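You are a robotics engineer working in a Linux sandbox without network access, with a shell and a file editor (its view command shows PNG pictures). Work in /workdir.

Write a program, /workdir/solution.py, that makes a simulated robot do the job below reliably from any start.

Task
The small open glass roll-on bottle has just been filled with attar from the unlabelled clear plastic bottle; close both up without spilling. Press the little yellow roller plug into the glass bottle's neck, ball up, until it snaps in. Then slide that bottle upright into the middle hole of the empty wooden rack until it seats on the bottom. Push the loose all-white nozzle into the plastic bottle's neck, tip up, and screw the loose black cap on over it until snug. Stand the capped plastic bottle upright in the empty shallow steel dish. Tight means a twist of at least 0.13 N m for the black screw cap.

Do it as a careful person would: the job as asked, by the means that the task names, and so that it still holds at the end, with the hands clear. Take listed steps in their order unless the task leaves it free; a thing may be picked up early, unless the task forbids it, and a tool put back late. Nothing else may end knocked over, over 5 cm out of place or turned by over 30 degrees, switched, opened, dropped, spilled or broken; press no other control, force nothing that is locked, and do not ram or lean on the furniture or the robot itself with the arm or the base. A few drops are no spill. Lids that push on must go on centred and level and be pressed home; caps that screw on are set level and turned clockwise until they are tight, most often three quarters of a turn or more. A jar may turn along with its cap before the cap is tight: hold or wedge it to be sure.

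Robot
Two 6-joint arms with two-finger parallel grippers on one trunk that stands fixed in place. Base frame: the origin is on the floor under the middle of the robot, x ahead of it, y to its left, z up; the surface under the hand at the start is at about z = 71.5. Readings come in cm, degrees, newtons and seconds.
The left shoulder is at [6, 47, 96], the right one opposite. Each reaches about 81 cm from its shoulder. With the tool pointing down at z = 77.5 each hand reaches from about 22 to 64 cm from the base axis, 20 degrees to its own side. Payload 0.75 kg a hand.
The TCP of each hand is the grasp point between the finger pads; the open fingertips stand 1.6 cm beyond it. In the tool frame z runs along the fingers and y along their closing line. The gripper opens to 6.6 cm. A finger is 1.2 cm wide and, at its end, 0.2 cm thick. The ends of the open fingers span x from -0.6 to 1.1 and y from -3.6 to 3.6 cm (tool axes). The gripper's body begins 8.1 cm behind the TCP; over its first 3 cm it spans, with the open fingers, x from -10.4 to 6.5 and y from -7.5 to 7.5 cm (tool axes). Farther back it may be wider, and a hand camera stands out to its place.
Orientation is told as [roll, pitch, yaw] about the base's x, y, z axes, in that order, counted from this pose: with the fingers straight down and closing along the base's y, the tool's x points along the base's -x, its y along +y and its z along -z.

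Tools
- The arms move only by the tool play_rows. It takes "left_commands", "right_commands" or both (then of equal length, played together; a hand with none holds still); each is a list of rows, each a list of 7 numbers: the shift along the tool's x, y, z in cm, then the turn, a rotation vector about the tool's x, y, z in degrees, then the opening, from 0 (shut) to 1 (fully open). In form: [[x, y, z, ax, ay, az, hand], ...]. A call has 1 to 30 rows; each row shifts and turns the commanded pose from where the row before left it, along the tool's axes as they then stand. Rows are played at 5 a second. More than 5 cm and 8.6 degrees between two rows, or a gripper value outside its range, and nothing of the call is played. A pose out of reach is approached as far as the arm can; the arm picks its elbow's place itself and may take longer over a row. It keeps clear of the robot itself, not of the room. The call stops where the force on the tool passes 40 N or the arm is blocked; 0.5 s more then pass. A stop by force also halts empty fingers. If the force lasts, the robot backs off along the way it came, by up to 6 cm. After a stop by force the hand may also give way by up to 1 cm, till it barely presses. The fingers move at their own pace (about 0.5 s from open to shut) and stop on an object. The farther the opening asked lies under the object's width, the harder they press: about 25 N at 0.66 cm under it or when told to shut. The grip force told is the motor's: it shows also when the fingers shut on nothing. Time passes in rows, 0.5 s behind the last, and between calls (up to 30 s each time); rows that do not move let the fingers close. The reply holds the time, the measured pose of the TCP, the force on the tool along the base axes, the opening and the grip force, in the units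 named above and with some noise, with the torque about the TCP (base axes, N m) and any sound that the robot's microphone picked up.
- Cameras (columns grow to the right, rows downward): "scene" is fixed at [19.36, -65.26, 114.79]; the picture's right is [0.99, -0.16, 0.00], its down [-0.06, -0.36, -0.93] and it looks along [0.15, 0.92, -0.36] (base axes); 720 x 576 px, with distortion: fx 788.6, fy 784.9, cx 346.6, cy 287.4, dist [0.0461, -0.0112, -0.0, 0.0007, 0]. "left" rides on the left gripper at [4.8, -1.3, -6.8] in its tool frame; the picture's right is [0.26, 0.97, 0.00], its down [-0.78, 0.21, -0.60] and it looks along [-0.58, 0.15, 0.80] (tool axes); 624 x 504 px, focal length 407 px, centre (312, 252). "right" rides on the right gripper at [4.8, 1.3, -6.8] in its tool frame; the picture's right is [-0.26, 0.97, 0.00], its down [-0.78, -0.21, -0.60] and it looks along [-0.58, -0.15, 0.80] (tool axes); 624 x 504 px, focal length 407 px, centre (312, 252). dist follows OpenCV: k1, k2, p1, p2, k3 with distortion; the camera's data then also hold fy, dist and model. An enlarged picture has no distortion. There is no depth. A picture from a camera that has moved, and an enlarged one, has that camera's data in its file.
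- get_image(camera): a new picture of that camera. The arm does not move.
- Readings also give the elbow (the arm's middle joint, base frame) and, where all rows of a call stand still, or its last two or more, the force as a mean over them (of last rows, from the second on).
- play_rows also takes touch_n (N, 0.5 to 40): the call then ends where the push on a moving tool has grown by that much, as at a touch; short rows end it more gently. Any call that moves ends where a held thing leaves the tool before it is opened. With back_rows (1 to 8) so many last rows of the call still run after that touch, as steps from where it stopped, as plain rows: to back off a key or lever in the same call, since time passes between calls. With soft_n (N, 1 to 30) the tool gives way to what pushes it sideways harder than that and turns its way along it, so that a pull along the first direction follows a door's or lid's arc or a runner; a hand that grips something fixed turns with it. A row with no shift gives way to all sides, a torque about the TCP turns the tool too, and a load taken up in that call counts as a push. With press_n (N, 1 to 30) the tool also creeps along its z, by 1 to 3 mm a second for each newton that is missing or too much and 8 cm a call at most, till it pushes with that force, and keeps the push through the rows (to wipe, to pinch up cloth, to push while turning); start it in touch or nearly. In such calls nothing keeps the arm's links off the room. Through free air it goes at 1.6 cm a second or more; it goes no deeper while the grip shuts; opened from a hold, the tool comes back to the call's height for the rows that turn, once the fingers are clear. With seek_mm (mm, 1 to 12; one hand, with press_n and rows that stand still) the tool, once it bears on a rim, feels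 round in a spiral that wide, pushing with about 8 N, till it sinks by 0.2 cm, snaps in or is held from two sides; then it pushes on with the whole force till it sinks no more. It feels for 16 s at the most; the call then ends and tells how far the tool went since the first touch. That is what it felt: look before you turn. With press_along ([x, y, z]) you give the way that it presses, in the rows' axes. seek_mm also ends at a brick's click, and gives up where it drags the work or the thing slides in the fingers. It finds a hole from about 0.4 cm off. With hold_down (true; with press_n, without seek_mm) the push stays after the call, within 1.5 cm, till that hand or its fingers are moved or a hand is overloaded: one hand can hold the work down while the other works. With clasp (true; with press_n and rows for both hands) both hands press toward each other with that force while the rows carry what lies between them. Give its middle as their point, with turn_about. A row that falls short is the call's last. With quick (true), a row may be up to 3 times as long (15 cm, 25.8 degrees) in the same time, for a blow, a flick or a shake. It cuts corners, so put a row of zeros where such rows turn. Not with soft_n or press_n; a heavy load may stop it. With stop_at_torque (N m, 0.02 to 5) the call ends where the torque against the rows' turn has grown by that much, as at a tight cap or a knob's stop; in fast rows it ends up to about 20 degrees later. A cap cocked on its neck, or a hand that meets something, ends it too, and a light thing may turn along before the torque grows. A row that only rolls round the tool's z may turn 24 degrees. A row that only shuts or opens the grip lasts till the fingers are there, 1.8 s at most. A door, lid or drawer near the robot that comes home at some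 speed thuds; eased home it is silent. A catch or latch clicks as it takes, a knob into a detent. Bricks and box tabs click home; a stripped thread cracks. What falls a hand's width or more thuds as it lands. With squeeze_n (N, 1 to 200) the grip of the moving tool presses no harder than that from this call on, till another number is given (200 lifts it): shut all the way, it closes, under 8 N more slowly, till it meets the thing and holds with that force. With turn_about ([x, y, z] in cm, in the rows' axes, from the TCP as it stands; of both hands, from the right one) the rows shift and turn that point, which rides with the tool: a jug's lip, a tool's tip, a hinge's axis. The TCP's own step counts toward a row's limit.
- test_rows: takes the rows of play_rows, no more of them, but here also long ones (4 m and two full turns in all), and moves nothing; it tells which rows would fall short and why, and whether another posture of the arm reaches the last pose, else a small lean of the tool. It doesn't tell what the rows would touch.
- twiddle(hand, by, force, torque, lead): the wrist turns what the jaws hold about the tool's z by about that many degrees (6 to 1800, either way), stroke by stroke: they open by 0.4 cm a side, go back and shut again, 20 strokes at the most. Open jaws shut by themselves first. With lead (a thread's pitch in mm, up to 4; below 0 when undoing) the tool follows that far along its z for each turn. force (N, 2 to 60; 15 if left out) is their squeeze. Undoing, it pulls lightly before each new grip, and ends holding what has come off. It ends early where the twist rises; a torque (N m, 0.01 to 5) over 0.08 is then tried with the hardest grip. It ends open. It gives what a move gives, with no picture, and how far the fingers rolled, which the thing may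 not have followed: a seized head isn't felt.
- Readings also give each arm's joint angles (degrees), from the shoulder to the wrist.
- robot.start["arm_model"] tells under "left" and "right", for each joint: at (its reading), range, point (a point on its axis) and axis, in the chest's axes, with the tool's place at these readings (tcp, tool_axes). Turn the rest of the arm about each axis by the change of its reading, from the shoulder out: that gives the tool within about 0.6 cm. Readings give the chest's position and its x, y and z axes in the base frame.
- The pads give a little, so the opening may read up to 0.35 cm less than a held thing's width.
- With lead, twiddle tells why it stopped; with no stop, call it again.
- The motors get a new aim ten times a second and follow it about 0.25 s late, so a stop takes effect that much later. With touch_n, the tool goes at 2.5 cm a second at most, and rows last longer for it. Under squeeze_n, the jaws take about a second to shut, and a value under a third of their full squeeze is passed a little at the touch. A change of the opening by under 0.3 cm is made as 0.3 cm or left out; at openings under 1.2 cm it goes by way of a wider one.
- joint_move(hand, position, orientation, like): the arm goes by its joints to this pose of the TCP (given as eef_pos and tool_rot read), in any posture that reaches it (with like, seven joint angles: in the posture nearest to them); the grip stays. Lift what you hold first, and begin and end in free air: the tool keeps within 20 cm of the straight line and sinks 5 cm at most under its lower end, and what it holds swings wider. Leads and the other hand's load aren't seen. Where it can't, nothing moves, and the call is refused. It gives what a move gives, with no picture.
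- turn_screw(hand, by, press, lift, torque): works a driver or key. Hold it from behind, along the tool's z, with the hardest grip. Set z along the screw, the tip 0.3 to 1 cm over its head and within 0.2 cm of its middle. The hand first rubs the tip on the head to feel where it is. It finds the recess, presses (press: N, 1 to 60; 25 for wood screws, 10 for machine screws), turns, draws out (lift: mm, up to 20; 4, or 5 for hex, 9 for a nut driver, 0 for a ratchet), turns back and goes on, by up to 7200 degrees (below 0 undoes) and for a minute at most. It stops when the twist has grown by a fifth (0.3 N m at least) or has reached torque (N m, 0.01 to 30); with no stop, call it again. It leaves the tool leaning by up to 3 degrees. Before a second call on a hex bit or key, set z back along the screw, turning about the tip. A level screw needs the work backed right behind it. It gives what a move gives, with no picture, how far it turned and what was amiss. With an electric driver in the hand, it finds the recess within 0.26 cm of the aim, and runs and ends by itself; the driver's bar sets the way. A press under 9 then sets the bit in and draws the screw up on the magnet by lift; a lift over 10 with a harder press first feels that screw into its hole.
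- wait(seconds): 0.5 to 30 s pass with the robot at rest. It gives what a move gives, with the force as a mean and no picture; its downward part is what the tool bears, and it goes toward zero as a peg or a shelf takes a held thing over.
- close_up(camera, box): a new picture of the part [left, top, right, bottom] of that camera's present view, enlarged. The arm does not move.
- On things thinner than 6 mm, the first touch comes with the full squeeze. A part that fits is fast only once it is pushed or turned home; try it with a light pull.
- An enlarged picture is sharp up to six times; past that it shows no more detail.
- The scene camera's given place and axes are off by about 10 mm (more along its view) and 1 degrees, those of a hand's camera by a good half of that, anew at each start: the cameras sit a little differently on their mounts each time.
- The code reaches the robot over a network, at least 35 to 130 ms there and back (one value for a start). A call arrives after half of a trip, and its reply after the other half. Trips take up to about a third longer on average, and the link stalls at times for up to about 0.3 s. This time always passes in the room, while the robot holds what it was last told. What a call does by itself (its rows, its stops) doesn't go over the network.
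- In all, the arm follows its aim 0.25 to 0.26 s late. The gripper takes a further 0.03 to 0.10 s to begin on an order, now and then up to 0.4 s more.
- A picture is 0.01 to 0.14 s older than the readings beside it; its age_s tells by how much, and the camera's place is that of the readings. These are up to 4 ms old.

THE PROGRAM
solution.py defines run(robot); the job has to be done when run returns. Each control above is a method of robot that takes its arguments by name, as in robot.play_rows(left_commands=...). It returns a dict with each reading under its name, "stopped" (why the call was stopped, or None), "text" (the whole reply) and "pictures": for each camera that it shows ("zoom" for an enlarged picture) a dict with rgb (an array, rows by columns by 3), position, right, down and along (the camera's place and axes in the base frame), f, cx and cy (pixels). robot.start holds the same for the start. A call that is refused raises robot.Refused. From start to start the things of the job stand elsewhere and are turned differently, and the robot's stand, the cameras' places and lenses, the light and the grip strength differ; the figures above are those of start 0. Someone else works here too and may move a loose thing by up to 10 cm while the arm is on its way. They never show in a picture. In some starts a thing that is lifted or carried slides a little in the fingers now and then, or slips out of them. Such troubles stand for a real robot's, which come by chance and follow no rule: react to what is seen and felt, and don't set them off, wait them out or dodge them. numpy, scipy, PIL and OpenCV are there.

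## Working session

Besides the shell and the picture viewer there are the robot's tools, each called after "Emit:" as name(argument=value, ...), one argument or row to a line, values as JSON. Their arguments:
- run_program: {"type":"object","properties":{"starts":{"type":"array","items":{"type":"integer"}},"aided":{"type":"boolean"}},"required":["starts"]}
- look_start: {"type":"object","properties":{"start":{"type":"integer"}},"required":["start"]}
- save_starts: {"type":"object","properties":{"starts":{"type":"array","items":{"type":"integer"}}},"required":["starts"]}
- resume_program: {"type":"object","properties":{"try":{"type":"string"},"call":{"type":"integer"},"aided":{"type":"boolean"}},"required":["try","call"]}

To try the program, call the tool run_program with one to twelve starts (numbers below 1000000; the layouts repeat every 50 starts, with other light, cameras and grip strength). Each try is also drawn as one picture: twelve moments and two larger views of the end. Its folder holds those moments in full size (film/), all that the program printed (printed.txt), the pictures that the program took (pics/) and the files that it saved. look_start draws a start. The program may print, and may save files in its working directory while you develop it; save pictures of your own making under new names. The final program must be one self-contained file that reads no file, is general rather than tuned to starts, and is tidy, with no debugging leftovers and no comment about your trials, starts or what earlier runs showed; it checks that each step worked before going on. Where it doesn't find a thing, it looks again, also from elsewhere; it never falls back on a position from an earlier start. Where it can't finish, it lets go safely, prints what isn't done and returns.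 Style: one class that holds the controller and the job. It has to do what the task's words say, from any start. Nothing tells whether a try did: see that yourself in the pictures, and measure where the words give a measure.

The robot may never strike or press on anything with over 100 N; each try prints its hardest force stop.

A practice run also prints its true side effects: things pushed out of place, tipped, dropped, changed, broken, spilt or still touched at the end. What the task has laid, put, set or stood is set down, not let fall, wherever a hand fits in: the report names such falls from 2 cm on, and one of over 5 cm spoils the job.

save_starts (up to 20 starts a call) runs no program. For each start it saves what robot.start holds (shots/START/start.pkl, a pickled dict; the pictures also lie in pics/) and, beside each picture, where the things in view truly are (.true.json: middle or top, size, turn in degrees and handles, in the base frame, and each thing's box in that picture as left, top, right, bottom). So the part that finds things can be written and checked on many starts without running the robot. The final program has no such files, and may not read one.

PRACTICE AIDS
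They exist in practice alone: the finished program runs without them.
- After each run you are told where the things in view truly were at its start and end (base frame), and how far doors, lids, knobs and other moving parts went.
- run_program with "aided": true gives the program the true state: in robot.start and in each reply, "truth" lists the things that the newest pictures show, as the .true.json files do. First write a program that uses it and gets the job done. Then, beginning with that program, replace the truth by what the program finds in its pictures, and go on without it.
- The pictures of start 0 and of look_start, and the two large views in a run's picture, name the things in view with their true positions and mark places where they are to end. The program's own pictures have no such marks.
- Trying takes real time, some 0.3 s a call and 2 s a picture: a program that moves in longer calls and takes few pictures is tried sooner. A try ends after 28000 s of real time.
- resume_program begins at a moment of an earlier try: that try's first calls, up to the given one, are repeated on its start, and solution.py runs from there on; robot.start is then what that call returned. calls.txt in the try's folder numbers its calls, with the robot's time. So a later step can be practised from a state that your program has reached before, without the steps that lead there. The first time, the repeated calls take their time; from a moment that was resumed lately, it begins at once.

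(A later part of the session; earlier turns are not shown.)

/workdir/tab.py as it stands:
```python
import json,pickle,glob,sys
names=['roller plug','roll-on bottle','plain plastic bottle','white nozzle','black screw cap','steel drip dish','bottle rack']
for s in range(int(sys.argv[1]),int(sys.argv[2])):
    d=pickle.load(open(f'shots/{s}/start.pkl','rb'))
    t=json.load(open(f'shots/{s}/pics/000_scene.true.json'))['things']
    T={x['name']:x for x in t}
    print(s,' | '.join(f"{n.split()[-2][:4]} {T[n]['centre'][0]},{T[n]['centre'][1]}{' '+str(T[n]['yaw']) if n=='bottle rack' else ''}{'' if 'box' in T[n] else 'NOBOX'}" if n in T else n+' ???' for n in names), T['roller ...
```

View /workdir/m1.png

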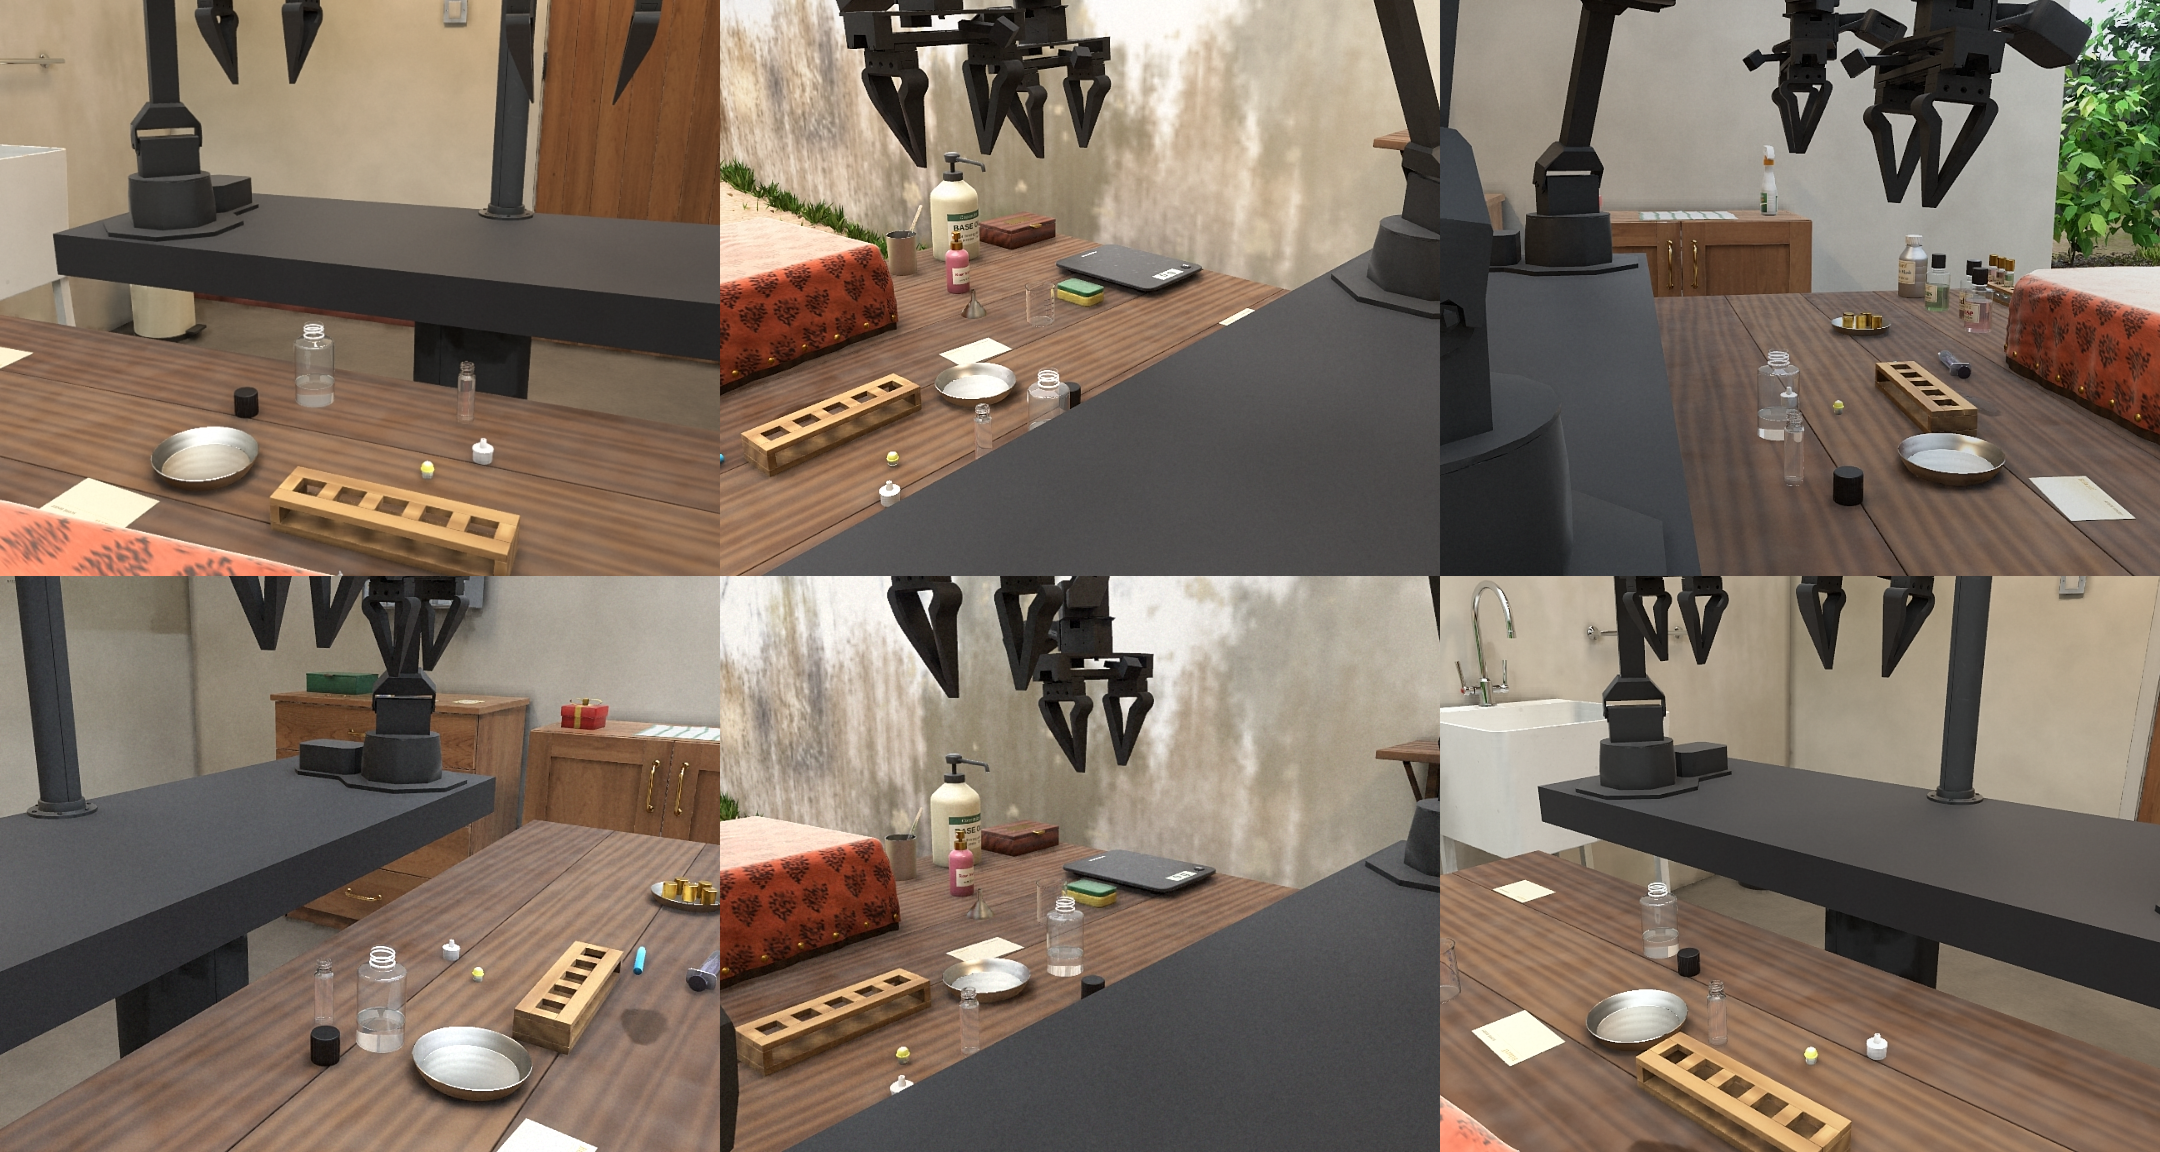

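```bash
cd /workdir && python3 tab.py 40 50
```

```text
40 roll 33.0,6.0 | roll 28.7,1.4 | plas 23.4,-5.4 | whit 28.0,10.0 | scre 28.0,-16.0 | drip 39.5,-11.0 | bott 43.0,6.0 -90.0 [71.5, 73.1] [-0.01, -0.01, 96.0]
41 roll 38.0,6.0 | roll 38.4,-1.2 | plas 29.3,-9.4 | whit 33.0,10.0 | scre 33.0,-16.0 | drip 44.5,-11.0 | bott 48.0,6.0 -90.0 [71.5, 73.1] [0.0, 0.0, 96.0]
42 roll 38.0,6.0 | roll 28.7,8.2 | plas 34.3,-23.4 | whit 33.0,10.0 | scre 33.0,-16.0 | drip 44.5,-11.0 | bott 48.0,6.0 -90.0 [71.5, 73.1] [-0.01, -0.01, 95.98]
43 roll 38.0,11.0 | roll 25.5,5.6 | plas 25.2,-4.1 | whit 33.0,15.0 | scre 33.0,-11.0 | drip 44.5,-6.0 | bott 48.0,11.0 -90.0 [71.5, 73.1] [0.01, 0.01, 96.0]
44 roll 38.0,11.0 | roll 33.2,7.2 | plas 24.8,-10.9 | whit 33.0,15.0 | scre 33.0,-11.0 | drip 44.5,-6.0 | bott 48.0,11.0 -90.0 [71.5, 73.1] [-0.02, -0.01, 96.0]
45 roll 38.0,6.0 | roll 38.5,-8.6 | plas 24.3,-10.1 | whit 33.0,10.0 | scre 33.0,-16.0 | drip 43.5,-22.3 | bott 48.0,6.0 -90.0 [71.5, 73.1] [0.01, 0.01, 95.98]
46 roll 48.0,11.0 | roll 29.6,2.4 | plas 41.6,-17.7 | whit 43.0,15.0 | scre 43.0,-11.0 | drip 54.5,-6.0 | bott 58.0,11.0 -90.0 [71.5, 73.1] [-0.0, -0.02, 96.0]
47 roll 38.0,11.0 | roll 24.5,5.1 | plas 31.2,2.5 | whit 33.0,15.0 | scre 33.0,-11.0 | drip 44.3,-5.2 | bott 48.0,11.0 -90.0 [71.5, 73.1] [-0.0, -0.01, 96.0]
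48 roll 38.0,16.0 | roll 28.9,5.9 | plas 23.6,-1.9 | whit 33.0,20.0 | scre 33.0,-6.0 | drip 44.5,-1.0 | bott 48.0,16.0 -90.0 [71.5, 73.1] [-0.01, 0.01, 96.0]
49 roll 33.0,16.0 | roll 33.9,12.8 | plas 32.3,-12.1 | whit 28.0,20.0 | scre 28.0,-6.0 | drip 39.5,-1.0 | bott 43.0,16.0 -90.0 [71.5, 73.1] [0.0, -0.0, 96.01]
```

```bash
cd /workdir && cat > solution.py <<'E'
import numpy as np, os, time, pickle
from scipy.spatial.transform import Rotation as Rot
R0=np.diag([-1.,1.,-1.])
def rot(rpy): return Rot.from_euler('xyz',rpy,degrees=True).as_matrix()@R0
def rpy(R): return Rot.from_matrix(R@R0.T).as_euler('xyz',degrees=True)
def run(robot):
    print(os.getcwd(), os.listdir('.'), dir(robot))
    s=robot.start
    print([k for k in s])
    T={t['name']:t for t in s['truth']} if isinstance(s['truth'],list) else s['truth']
    print(s['truth'])
    cmd={h:[np.array(s[h+'_eef_pos']),rot(s[h+'_tool_rot'])] for h in('left','right')}
    def go(h,p,R,g=1.0,step=3,**kw):
        p=np.array(p,float)
        p0,Ra=cmd[h]
        rv=Rot.from_matrix(Ra.T@R).as_rotvec()
        n=max(1,int(np.ceil(max(np.linalg.norm(p-p0)/step,np.degrees(np.linalg.norm(rv))/8))))
        rows=[];Rc=Ra
        for i in range(n):
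            rows.append(list(Rc.T@((p-p0)/n))+list(np.degrees(rv/n))+[g]);Rc=Rc@Rot.from_rotvec(rv/n).as_matrix()
        t=time.time()
        r=robot.play_rows(**{h+'_commands':rows},**kw)
        cmd[h]=[p,R]
        print('go',h,p,rpy(R).round(1),n,'->',r[h+'_eef_pos'],r[h+'_tool_rot'],r[h+'_wrist_force'],r['time'],r['stopped'],list(r['pictures']),round(time.time()-t,2))
        return r
    r=go('right',[38,-11,84],R0)
    print(r['text']); print([k for k in r])
    for i in range(3):
        r=go('right',[38,-11,84],R0)
    r=robot.wait(seconds=2); print(r['text'])
    r=robot.get_image(camera='right'); print(r['text'],[k for k in r], {k:v for k,v in r['pictures']['right'].items() if k!='rgb'})
    print(r['truth'])
    r=robot.close_up(camera='right',box=[200,50,408,218]); print(r['text'],[k for k in r],{k:(v if k!='rgb' else v.shape) for k,v in r['pictures']['zoom'].items()})
    for k in range(6):
        go('right',[38+0.1*(k+1),-11,84],R0)
    for k in range(6):
        go('right',[38.6-0.1*(k+1),-11,84],R0)
    for k in range(6):
        go('right',[38,-11,84+0.1*(k+1)],R0)
    for k in range(6):
        go('right',[38,-11,84.6-0.1*(k+1)],R0)
    go('right',[38,-11,78],R0)
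    robot.get_image(camera='right')
    robot.get_image(camera='scene')
    go('right',[38,-11,78],R0,g=0.0)
    robot.get_image(camera='right')
    go('right',[35,-20,92],R0)
    go('left',[43,11,90],R0)
    robot.get_image(camera='left')
    go('left',[44.4,16.1,82],R0)
    robot.get_image(camera='left')
    go('left',[44.4,16.1,88],R0)
    go('left',[30.7,6.2,88],R0)
    go('left',[30.7,6.2,85],R0)
    robot.get_image(camera='left')
    for b in ([380,300,500,396],[300,330,440,442]):
        robot.close_up(camera='scene',box=b)
E
```

```text
(no output)
```

Emit:
run_program(
  starts=[0],
  aided=true,
)

```text
start 0: the program ran to its end; ended at 36 s after 47 calls; force stops 0; side effects: none; picture: runs/004_start0/film.png
truly, at the start (base frame, cm): roller plug middle [43.0, 11.0, 72.3], turned -90.0 degrees; roll-on bottle middle [44.4, 16.1, 74.8], turned 35.0 degrees; third rack hole top [53.0, 11.0, 72.3], turned -90.0 degrees; plain plastic bottle middle [30.7, 6.2, 76.1], turned 74.0 degrees; steel drip dish middle [49.5, -6.0, 72.4], turned -90.0 degrees; black screw cap middle [38.0, -11.0, 72.8], turned -90.0 degrees; white nozzle middle [38.0, 15.0, 72.6], turned -90.0 degrees; bottle rack middle [53.0, 11.0, 73.0], turned -90.0 degrees; tester card middle [58.0, -14.0, 71.5], turned -95.0 degrees; felt pen middle [56.4, 26.1, 71.9], turned 8.0 degrees; syringe middle [63.5, 27.2, 72.4], turned -96.0 degrees; syringe plunger middle [63.4, 25.4, 72.4], slid to -0.0 (shut 0.0, open 5.8); gold cap middle [55.0, 50.2, 73.0], turned -90.0 degrees; small glass beaker middle [59.0, -28.0, 74.4], turned -90.0 degrees; gold cap middle [57.5, 51.0, 73.0], turned -90.0 degrees; gold cap middle [56.0, 53.1, 73.0], turned -90.0 degrees
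truly, at the end (base frame, cm): roller plug middle [43.0, 11.0, 72.3], turned -90.0 degrees; roll-on bottle middle [44.4, 16.1, 74.8], turned 35.0 degrees; third rack hole top [53.0, 11.0, 72.3], turned -90.0 degrees; plain plastic bottle middle [30.7, 6.2, 76.1], turned 74.0 degrees; steel drip dish middle [49.5, -6.0, 72.4], turned -90.0 degrees; white nozzle middle [38.0, 15.0, 72.6], turned -90.0 degrees; black screw cap middle [38.0, -11.0, 72.8], turned -90.0 degrees; bottle rack middle [53.0, 11.0, 73.0], turned -90.0 degrees; tester card middle [58.0, -14.0, 71.5], turned -95.0 degrees; small glass beaker middle [59.0, -28.0, 74.4], turned -90.0 degrees; felt pen middle [56.4, 26.1, 71.9], turned 8.0 degrees; sponge middle [61.0, -39.5, 72.8]; small steel funnel middle [69.0, -23.5, 73.5], turned -90.0 degrees; syringe plunger middle [63.4, 25.4, 72.4], slid to -0.0 (shut 0.0, open 5.8); syringe middle [63.5, 27.2, 72.4], turned -96.0 degrees
truly, parts that move: syringe plunger slides from 0 (shut) to 58 (open) mm: -0 at the start, -0 to -0 on the way, -0 at the end
.5] 14.9 None [] 0.61
go right [ 38. -11.  84.] [0. 0. 0.] 1 -> [38.08, -10.87, 84.25] [0.1, 0.2, -0.2] [6.3, 6.2, 1.1] 15.6 None [] 0.66
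go right [ 38.  -11.   84.1] [0. 0. 0.] 1 -> [38.07, -10.88, 84.23] [0.1, 0.2, -0.2] [6.2, 5.6, 0.6] 16.4 None [] 0.61
go right [ 38.  -11.   84.2] [0. 0. 0.] 1 -> [38.06, -10.88, 84.23] [0.0, 0.2, -0.2] [1.5, 2.6, -0.1] 17.1 None [] 0.6
go right [ 38.  -11.   84.3] [0. 0. 0.] 1 -> [38.05, -10.89, 84.23] [0.0, 0.2, -0.2] [-1.9, -2.4, -2.0] 17.9 None [] 0.87
go right [ 38.  -11.   84.4] [0. 0. 0.] 1 -> [38.04, -10.91, 84.23] [0.0, 0.3, -0.2] [1.9, 1.3, -2.7] 18.6 None [] 0.66
go right [ 38.  -11.   84.5] [0. 0. 0.] 1 -> [37.98, -10.93, 84.23] [-0.1, 0.3, -0.2] [2.6, 2.9, -2.5] 19.4 None [] 0.68
go right [ 38.  -11.   84.6] [0. 0. 0.] 1 -> [37.97, -10.93, 84.24] [-0.1, 0.3, -0.2] [2.5, 2.0, -1.9] 20.1 None [] 0.65
go right [ 38.  -11.   84.5] [0. 0. 0.] 1 -> [37.97, -10.94, 84.24] [-0.1, 0.3, -0.2] [5.7, 6.1, -0.8] 20.9 None [] 0.65
go right [ 38.  -11.   84.4] [0. 0. 0.] 1 -> [37.96, -10.94, 84.24] [-0.1, 0.3, -0.1] [1.7, 1.9, -0.2] 21.6 None [] 0.64
go right [ 38.  -11.   84.3] [0. 0. 0.] 1 -> [37.96, -10.94, 84.24] [-0.1, 0.3, -0.1] [-0.2, 0.4, 0.1] 22.4 None [] 0.64
go right [ 38.  -11.   84.2] [0. 0. 0.] 1 -> [37.98, -10.93, 84.24] [-0.1, 0.3, -0.1] [4.3, 6.3, 1.9] 23.2 None [] 0.85
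go right [ 38.  -11.   84.1] [0. 0. 0.] 1 -> [37.98, -10.93, 84.23] [-0.1, 0.3, -0.2] [5.9, 5.4, 1.6] 23.9 None [] 0.59
go right [ 38. -11.  84.] [0. 0. 0.] 1 -> [38.01, -10.9, 84.22] [0.0, 0.2, -0.2] [4.8, 6.1, 2.5] 24.7 None [] 0.58
go right [ 38. -11.  78.] [0. 0. 0.] 2 -> [38.21, -10.73, 78.94] [0.6, -0.3, -0.2] [1.7, 2.7, 5.6] 25.6 None [] 0.82
go right [ 38. -11.  78.] [0. 0. 0.] 1 -> [38.21, -10.74, 78.76] [0.7, -0.4, -0.2] [2.0, 3.8, 4.5] 26.9 None [] 0.93
go right [ 35. -20.  92.] [0. 0. 0.] 6 -> [35.13, -19.42, 91.06] [0.0, 0.4, -0.1] [9.8, 11.2, -2.5] 28.7 None [] 1.44
go left [43. 11. 90.] [0. 0. 0.] 8 -> [43.09, 11.3, 90.1] [0.2, 0.2, 0.1] [-15.7, 15.5, -2.5] 30.9 None [] 1.77
go left [44.4 16.1 82. ] [0. 0. 0.] 4 -> [44.41, 15.74, 82.6] [-0.3, -0.4, 0.2] [3.1, -2.2, 5.5] 32.3 None [] 1.23
go left [44.4 16.1 88. ] [0. 0. 0.] 2 -> [43.88, 16.23, 86.26] [1.3, 1.5, 0.3] [-2.7, 0.8, -7.3] 33.3 None [] 0.88
go left [30.7  6.2 88. ] [0. 0. 0.] 6 -> [30.68, 6.52, 86.76] [1.5, 0.6, 0.2] [0.1, 0.8, -3.7] 35.0 None [] 1.53
go left [30.7  6.2 85. ] [0. 0. 0.] 1 -> [30.92, 5.98, 85.41] [-0.2, -0.5, 0.2] [3.6, -3.6, 5.9] 35.8 None [] 0.72
```

```bash
cd /workdir && ls -R runs/004_start0 | head -80; cut -c1-700 runs/004_start0/printed.txt | head -100; cat runs/004_start0/calls.txt | cut -c1-200| head -20
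```

```text
runs/004_start0:
calls.txt
film
film.png
pics
printed.txt
solution.py

runs/004_start0/film:
00_0s.png
01_6s.png
02_6s.png
03_12s.png
04_17s.png
05_22s.png
06_22s.png
07_26s.png
08_31s.png
09_36s.png
10_36s.png
11_36s.png

runs/004_start0/pics:
000_left.json
000_left.png
000_right.json
000_right.png
000_scene.json
000_scene.png
007_right.json
007_right.png
008_zoom.json
008_zoom.png
037_right.json
037_right.png
038_scene.json
038_scene.png
040_right.json
040_right.png
044_left.json
044_left.png
046_left.json
046_left.png
050_left.json
050_left.png
051_zoom.json
051_zoom.png
053_zoom.json
053_zoom.png
/workdir/runs/004_start0 ['.link', 'solution.py', 'printed.txt', 'pics'] ['Refused', '__class__', '__copy__', '__deepcopy__', '__delattr__', '__dict__', '__dir__', '__doc__', '__eq__', '__firstlineno__', '__format__', '__ge__', '__getattr__', '__getattribute__', '__getstate__', '__gt__', '__hash__', '__init__', '__init_subclass__', '__le__', '__lt__', '__module__', '__ne__', '__new__', '__reduce__', '__reduce_ex__', '__repr__', '__setattr__', '__sizeof__', '__static_attributes__', '__str__', '__subclasshook__', '__weakref__', '_answer', '_n', 'start']
['stopped', 'text', 'time', 'left_eef_pos', 'left_tool_rot', 'left_wrist_force', 'left_moment', 'left_grip_width', 'left_gripper_force', 'left_joint angles', 'left_elbow', 'right_eef_pos', 'right_tool_rot', 'right_wrist_force', 'right_moment', 'right_grip_width', 'right_gripper_force', 'right_joint angles', 'right_elbow', 'chest position', 'chest axes', 'truth', 'pictures', 'arm_model']
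[{'name': 'roller plug', 'centre': [43.0, 11.0, 72.3], 'size': [1.2, 1.2, 1.6], 'yaw': -90.0, 'tilt': 0, 'foot_top_z': [71.5, 73.1]}, {'name': 'roll-on bottle', 'centre': [44.4, 16.1, 74.8], 'size': [1.8, 1.8, 6.6], 'yaw': 35.0, 'tilt': 0, 'foot_top_z': [71.5, 78.1]}, {'name': 'third rack hole', 'top': [53.0, 11.0, 72.3], 'size': [2.2, 2.2], 'yaw': -90.0}, {'name': 'plain plastic bottle', 'centre': [30.7, 6.2, 76.1], 'size': [4.6, 4.6, 9.2], 'yaw': 74.0, 'tilt': 0, 'foot_top_z': [71.5, 80.6]}, {'name': 'steel drip dish', 'centre': [49.5, -6.0, 72.4], 'size': [10.0, 10.0, 1.7], 'yaw': -90.0, 'tilt': 0, 'foot_top_z': [71.5, 73.2]}, {'name': 'black screw cap', 'centre': [38.0, -11.0, 72.8], 'si
go right [ 38. -11.  84.] [0. 0. 0.] 5 -> [37.87, -10.66, 85.11] [0.6, -0.3, -0.2] [1.1, 3.6, 5.6] 1.6 None [] 1.45
time: 1.6
left_eef_pos: [39.04, 29.37, 102.83]
left_tool_rot: [0.3, 0.6, 0.0]
left_wrist_force: [-2.2, 1.1, -1.8]
left_moment: [0.01, -0.17, 0.03]
left_grip_width: 6.6
left_gripper_force: 0.1
left_joint angles: [28.0, 3.6, 0.0, 91.7, 0.1, 85.4, 27.9]
left_elbow: [12.9, 43.29, 125.6]
right_eef_pos: [37.87, -10.66, 85.11]
right_tool_rot: [0.6, -0.3, -0.2]
right_wrist_force: [1.1, 3.6, 5.6]
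right_moment: [-0.22, 0.35, -0.08]
right_grip_width: 6.6
right_gripper_force: 0.0
right_joint angles: [48.7, 32.4, 0.0, 83.4, 0.3, 63.6, 48.7]
right_elbow: [19.88, -31.08, 118.12]
right joints allow a turn about the tool's z of: [120.0, -220.0]
chest position: [0.01, 0.01, 96.01]
chest axes: [[1.0, 0.0, 0.0], [0.0, 1.0, 0.0], [0.0, 0.0, 1.0]]
['stopped', 'text', 'time', 'left_eef_pos', 'left_tool_rot', 'left_wrist_force', 'left_moment', 'left_grip_width', 'left_gripper_force', 'left_joint angles', 'left_elbow', 'right_eef_pos', 'right_tool_rot', 'right_wrist_force', 'right_moment', 'right_grip_width', 'right_gripper_force', 'right_joint angles', 'right_elbow', "right joints allow a turn about the tool's z of", 'chest position', 'chest axes', 'truth', 'pictures']
go right [ 38. -11.  84.] [0. 0. 0.] 1 -> [37.87, -10.67, 84.99] [0.6, -0.3, -0.2] [2.0, 2.2, 5.0] 2.4 None [] 0.65
go right [ 38. -11.  84.] [0. 0. 0.] 1 -> [37.86, -10.69, 84.97] [0.6, -0.2, -0.3] [0.8, 2.5, 5.5] 3.1 None [] 0.64
go right [ 38. -11.  84.] [0. 0. 0.] 1 -> [37.86, -10.7, 84.94] [0.6, -0.2, -0.3] [1.9, 1.6, 6.0] 3.9 None [] 0.67
time: 6.4
left_eef_pos: [39.06, 29.38, 102.86]
left_tool_rot: [0.2, 0.6, 0.0]
left_wrist_force: [-0.9, 0.6, 0.1]
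left_mean force: [-1.51, 0.22, -1.35]
left_moment: [0.06, -0.13, 0.01]
left_grip_width: 6.6
left_gripper_force: 0.0
left_joint angles: [28.0, 3.6, 0.0, 91.7, 0.1, 85.4, 27.9]
left_elbow: [12.9, 43.29, 125.6]
right_eef_pos: [37.84, -10.78, 84.89]
right_tool_rot: [0.5, -0.2, -0.3]
right_wrist_force: [-0.5, 0.8, 4.8]
right_mean force: [0.49, 1.14, 4.94]
right_moment: [-0.2, 0.31, -0.06]
right_grip_width: 6.6
right_gripper_force: 0.1
right_joint angles: [48.6, 32.5, 0.0, 83.6, 0.3, 63.4, 48.7]
right_elbow: [20.01, -31.11, 118.1]
chest position: [0.01, 0.01, 96.01]
chest axes: [[1.0, 0.0, 0.0], [0.0, 1.0, 0.0], [0.0, 0.0, 1.0]]
taken ['stopped', 'text', 'taken', 'truth', 'pictures'] {'position': array([33.13, -9.6 , 91.74]), 'right': array([0.2609, 0.9653, 0.009 ]), 'down': array([ 0.7725, -0.2144,  0.5978]), 'along': array([ 0.579 , -0.1489, -0.8016]), 'f': 407.1, 'cx': 312.0, 'cy': 252.0, 'age_s': 0.031}
[{'name': 'roller plug', 'centre': [43.0, 11.0, 72.3], 'size': [1.2, 1.2, 1.6], 'yaw': -90.0, 'tilt': 0, 'foot_top_z': [71.5, 73.1]}, {'name': 'roll-on bottle', 'centre': [44.4, 16.1, 74.8], 'size': [1.8, 1.8, 6.6], 'yaw': 35.0, 'tilt': 0, 'foot_top_z': [71.5, 78.1]}, {'name': 'third rack hole', 'top': [53.0, 11.0, 72.3], 'size': [2.2, 2.2], 'yaw': -90.0}, {'name': 'plain plastic bottle', 'centre': [30.7, 6.2, 76.1], 'size': [4.6, 4.6, 9.2], 'yaw': 74.0, 'tilt': 0, 'foot_top_z': [71.5, 80.6]}, {'name': 'steel drip dish', 'centre': [49.5, -6.0, 72.4], 'size': [10.0, 10.0, 1.7], 'yaw': -90.0, 'tilt': 0, 'foot_top_z': [71.5, 73.2]}, {'name': 'black screw cap', 'centre': [38.0, -11.0, 72.8], 'si
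3.00 times; it has an f, cx and cy of its own ['stopped', 'text', '3.00 times; it has an f, cx and cy of its own', 'truth', 'pictures'] {'position': array([33.13, -9.6 , 91.73]), 'right': array([0.2609, 0.9653, 0.009 ]), 'down': array([ 0.7725, -0.2143,  0.5977]), 'along': array([ 0.579 , -0.1489, -0.8016]), 'f': 1221.2, 'cx': 336.0, 'cy': 606.0, 'age_s': 0.024, 'rgb': (504, 624, 3)}
go right [ 38.1 -11.   84. ] [0. 0. 0.] 1 -> [37.88, -10.85, 84.76] [0.4, -0.1, -0.2] [-6.9, -6.9, 2.6] 7.2 None [] 0.66
go right [ 38.2 -11.   84. ] [0. 0. 0.] 1 -> [37.91, -10.86, 84.64] [0.3, 0.0, -0.2] [-9.9, -10.6, 1.4] 8.0 None [] 0.69
go right [ 38.3 -11.   84. ] [0. 0. 0.] 1 -> [38.01, -10.92, 84.61] [0.3, 0.0, -0.2] [-11.0, -12.1, 0.8] 8.8 None [] 0.63
go right [ 38.4 -11.   84. ] [0. 0. 0.] 1 -> [38.18, -10.96, 84.58] [0.3, 0.0, -0.2] [-11.7, -11.3, 1.1] 9.5 None [] 0.62
go right [ 38.5 -11.   84. ] [0. 0. 0.] 1 -> [38.25, -10.87, 84.59] [0.4, -0.1, -0.2] [-11.5, -11.9, -0.5] 10.3 None [] 0.69
go right [ 38.6 -11.   84. ] [0. 0. 0.] 1 -> [38.47, -10.79, 84.61] [0.5, -0.2, -0.2] [-12.0, -11.9, 1.0] 11.1 None [] 0.65
go right [ 38.5 -11.   84. ] [0. 0. 0.] 1 -> [38.49, -10.79, 84.61] [0.5, -0.2, -0.2] [-6.5, -5.9, 0.7] 11.8 None [] 0.65
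go right [ 38.4 -11.   84. ] [0. 0. 0.] 1 -> [38.49, -10.79, 84.61] [0.4, -0.2, -0.2] [-2.1, -2.0, 2.3] 12.6 None [] 0.92
go right [ 38.3 -11.   84. ] [0. 0. 0.] 1 -> [38.48, -10.79, 84.59] [0.4, -0.1, -0.2] [3.8, 4.4, 3.2] 13.4 None [] 0.66
go right [ 38.2 -11.   84. ] [0. 0. 0.] 1 -> [38.27, -10.96, 84.35] [0.1, 0.1, -0.1] [6.4, 5.2, 2.3] 14.1 None [] 0.63
go right [ 38.1 -11.   84. ] [0. 0. 0.] 1 -> [38.15, -10.86, 84.33] [0.1, 0.1, -0.2] [3.9, 3.1, 3.5] 14.9 None [] 0.61
go right [ 38. -11.  84.] [0. 0. 0.] 1 -> [38.08, -10.87, 84.25] [0.1, 0.2, -0.2] [6.3, 6.2, 1.1] 15.6 None [] 0.66
go right [ 38.  -11.   84.1] [0. 0. 0.] 1 -> [38.07, -10.88, 84.23] [0.1, 0.2, -0.2] [6.2, 5.6, 0.6] 16.4 None [] 0.61
go right [ 38.  -11.   84.2] [0. 0. 0.] 1 -> [38.06, -10.88, 84.23] [0.0, 0.2, -0.2] [1.5, 2.6, -0.1] 17.1 None [] 0.6
go right [ 38.  -11.   84.3] [0. 0. 0.] 1 -> [38.05, -10.89, 84.23] [0.0, 0.2, -0.2] [-1.9, -2.4, -2.0] 17.9 None [] 0.87
go right [ 38.  -11.   84.4] [0. 0. 0.] 1 -> [38.04, -10.91, 84.23] [0.0, 0.3, -0.2] [1.9, 1.3, -2.7] 18.6 None [] 0.66
go right [ 38.  -11.   84.5] [0. 0. 0.] 1 -> [37.98, -10.93, 84.23] [-0.1, 0.3, -0.2] [2.6, 2.9, -2.5] 19.4 None [] 0.68
go right [ 38.  -11.   84.6] [0. 0. 0.] 1 -> [37.97, -10.93, 84.24] [-0.1, 0.3, -0.2] [2.5, 2.0, -1.9] 20.1 None [] 0.65
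go right [ 38.  -11.   84.5] [0. 0. 0.] 1 -> [37.97, -10.94, 84.24] [-0.1, 0.3, -0.2] [5.7, 6.1, -0.8] 20.9 None [] 0.65
go right [ 38.  -11.   84.4] [0. 0. 0.] 1 -> [37.96, -10.94, 84.24] [-0.1, 0.3, -0.1] [1.7, 1.9, -0.2] 21.6 None [] 0.64
go right [ 38.  -11.   84.3] [0. 0. 0.] 1 -> [37.96, -10.94, 84.24] [-0.1, 0.3, -0.1] [-0.2, 0.4, 0.1] 22.4 None [] 0.64
go right [ 38.  -11.   84.2] [0. 0. 0.] 1 -> [37.98, -10.93, 84.24] [-0.1, 0.3, -0.1] [4.3, 6.3, 1.9] 23.2 None [] 0.85
go right [ 38.  -11.   84.1] [0. 0. 0.] 1 -> [37.98, -10.93, 84.23] [-0.1, 0.3, -0.2] [5.9, 5.4, 1.6] 23.9 None [] 0.59
go right [ 38. -11.  84.] [0. 0. 0.] 1 -> [38.01, -10.9, 84.22] [0.0, 0.2, -0.2] [4.8, 6.1, 2.5] 24.7 None [] 0.58
go right [ 38. -11.  78.] [0. 0. 0.] 2 -> [38.21, -10.73, 78.94] [0.6, -0.3, -0.2] [1.7, 2.7, 5.6] 25.6 None [] 0.82
go right [ 38. -11.  78.] [0. 0. 0.] 1 -> [38.21, -10.74, 78.76] [0.7, -0.4, -0.2] [2.0, 3.8, 4.5] 26.9 None [] 0.93
go right [ 35. -20.  92.] [0. 0. 0.] 6 -> [35.13, -19.42, 91.06] [0.0, 0.4, -0.1] [9.8, 11.2, -2.5] 28.7 None [] 1.44
go left [43. 11. 90.] [0. 0. 0.] 8 -> [43.09, 11.3, 90.1] [0.2, 0.2, 0.1] [-15.7, 15.5, -2.5] 30.9 None [] 1.77
go left [44.4 16.1 82. ] [0. 0. 0.] 4 -> [44.41, 15.74, 82.6] [-0.3, -0.4, 0.2] [3.1, -2.2, 5.5] 32.3 None [] 1.23
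go left [44.4 16.1 88. ] [0. 0. 0.] 2 -> [43.88, 16.23, 86.26] [1.3, 1.5, 0.3] [-2.7, 0.8, -7.3] 33.3 None [] 0.88
go left [30.7  6.2 88. ] [0. 0. 0.] 6 -> [30.68, 6.52, 86.76] [1.5, 0.6, 0.2] [0.1, 0.8, -3.7] 35.0 None [] 1.53
go left [30.7  6.2 85. ] [0. 0. 0.] 1 -> [30.92, 5.98, 85.41] [-0.2, -0.5, 0.2] [3.6, -3.6, 5.9] 35.8 None [] 0.72
1 1.6 s play_rows
2 2.4 s play_rows
3 3.1 s play_rows
4 3.9 s play_rows
5 6.4 s wait
6 6.4 s get_image
7 6.5 s close_up
8 7.2 s play_rows
9 8.0 s play_rows
10 8.8 s play_rows
11 9.5 s play_rows
12 10.3 s play_rows
13 11.1 s play_rows
14 11.8 s play_rows
15 12.6 s play_rows
16 13.4 s play_rows
17 14.1 s play_rows
18 14.9 s play_rows
19 15.6 s play_rows
20 16.4 s play_rows
```

View /workdir/runs/004_start0/film.png

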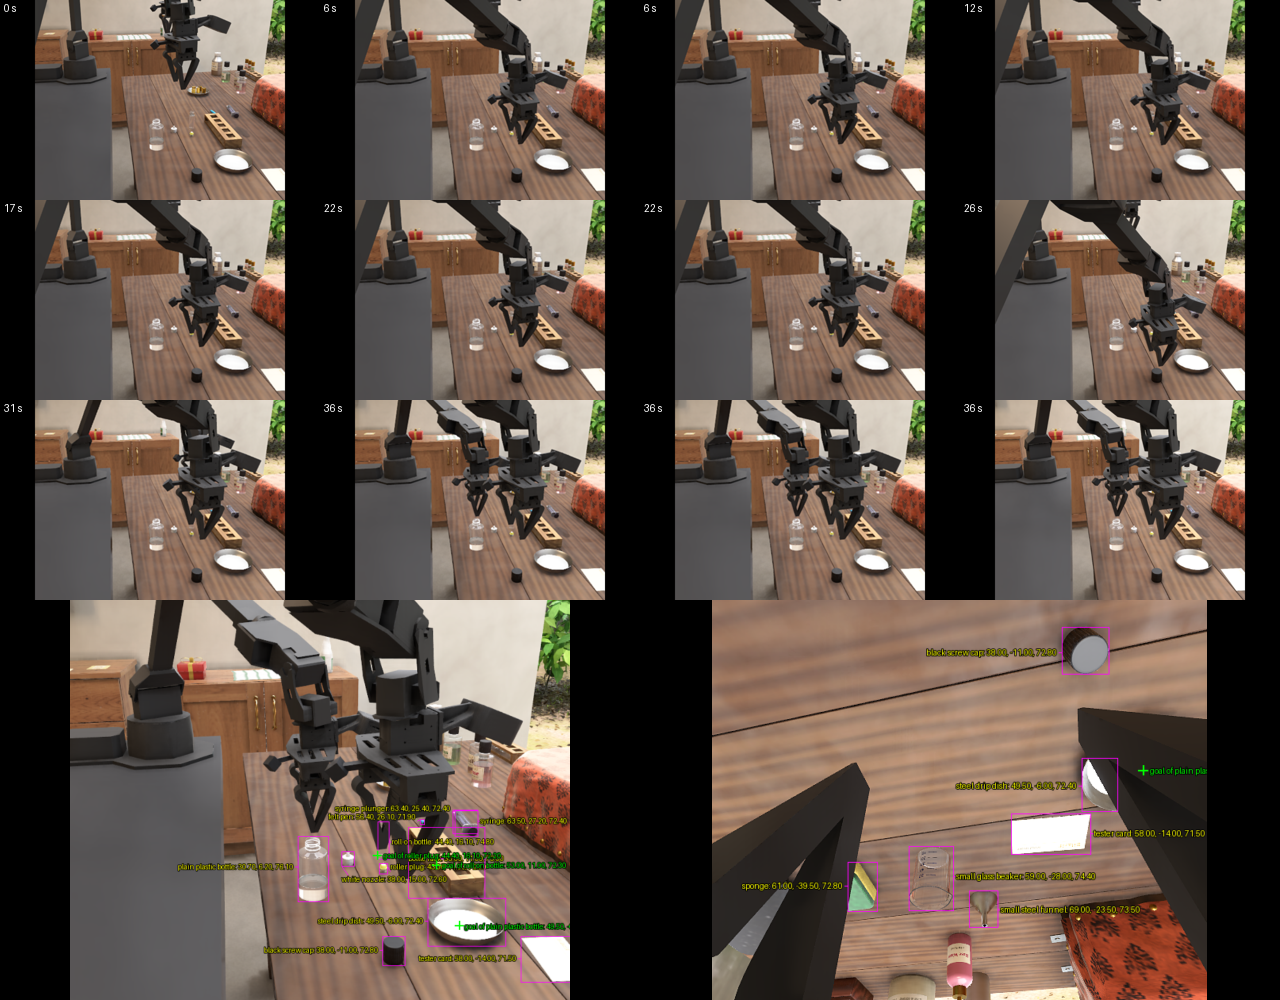

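```bash
cd /workdir && cat > mont.py <<'E'
import sys
from PIL import Image, ImageDraw
def mont(files,out,cols=3,scale=1.0):
    ims=[Image.open(f).convert('RGB') for f in files]
    w=int(max(i.width for i in ims)*scale);h=int(max(i.height for i in ims)*scale)
    rows=(len(ims)+cols-1)//cols
    W=Image.new('RGB',(w*cols,h*rows))
    for i,(im,f) in enumerate(zip(ims,files)):
        if scale!=1: im=im.resize((int(im.width*scale),int(im.height*scale)),Image.LANCZOS)
        ImageDraw.Draw(im).text((3,3),'/'.join(f.split('/')[-3:]).replace('/pics',''),fill=(0,255,0))
        W.paste(im,(w*(i%cols),h*(i//cols)))
    W.save(out)
if __name__=='__main__':
    mont(sys.argv[4:],sys.argv[1],int(sys.argv[2]),float(sys.argv[3]))
E
cd runs/004_start0/pics; python3 /workdir/mont.py /workdir/m1.png 3 1 007_right.png 008_zoom.png 037_right.png 040_right.png 044_left.png 046_left.png 050_left.png 051_zoom.png 053_zoom.png
```

```text
(no output)
```

View /workdir/m1.png

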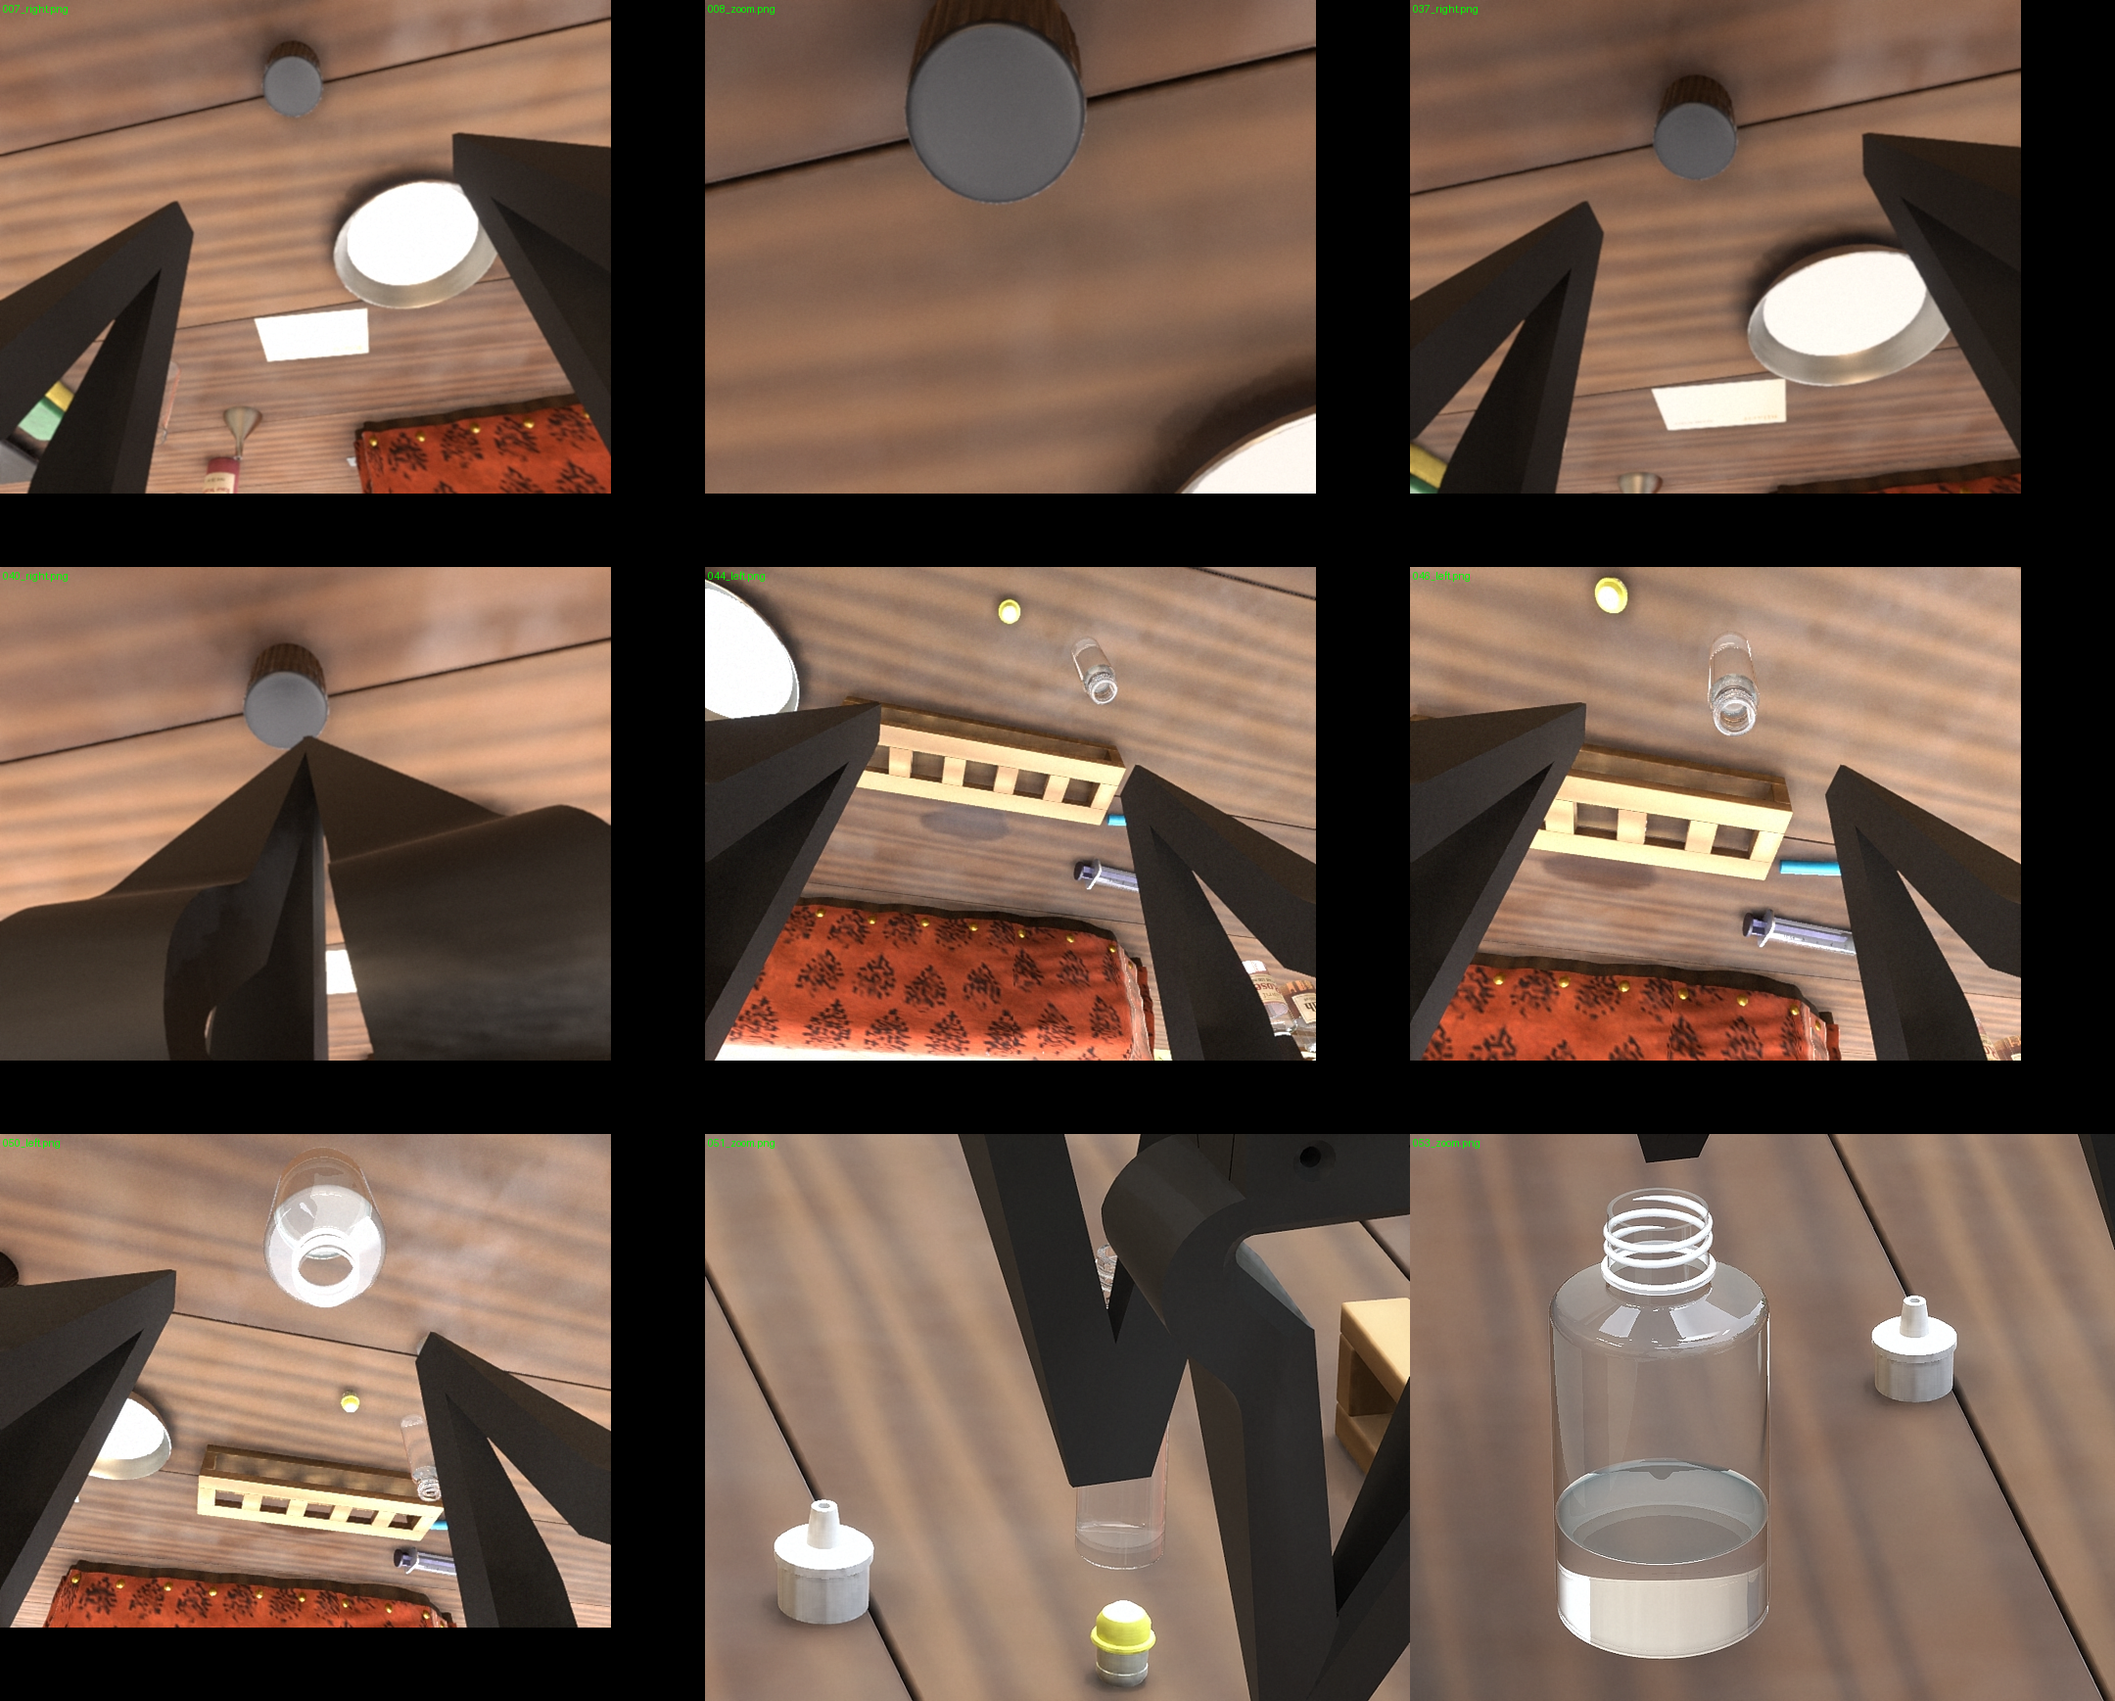

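```bash
cd /workdir && python3 mont.py m1.png 5 0.6 $(for s in 1 2 3 4 5 6 7 8 9 10 11 12 13 14 15 16 17 18 19 20; do echo shots/$s/pics/000_left.png; done)
```

```text
(no output)
```

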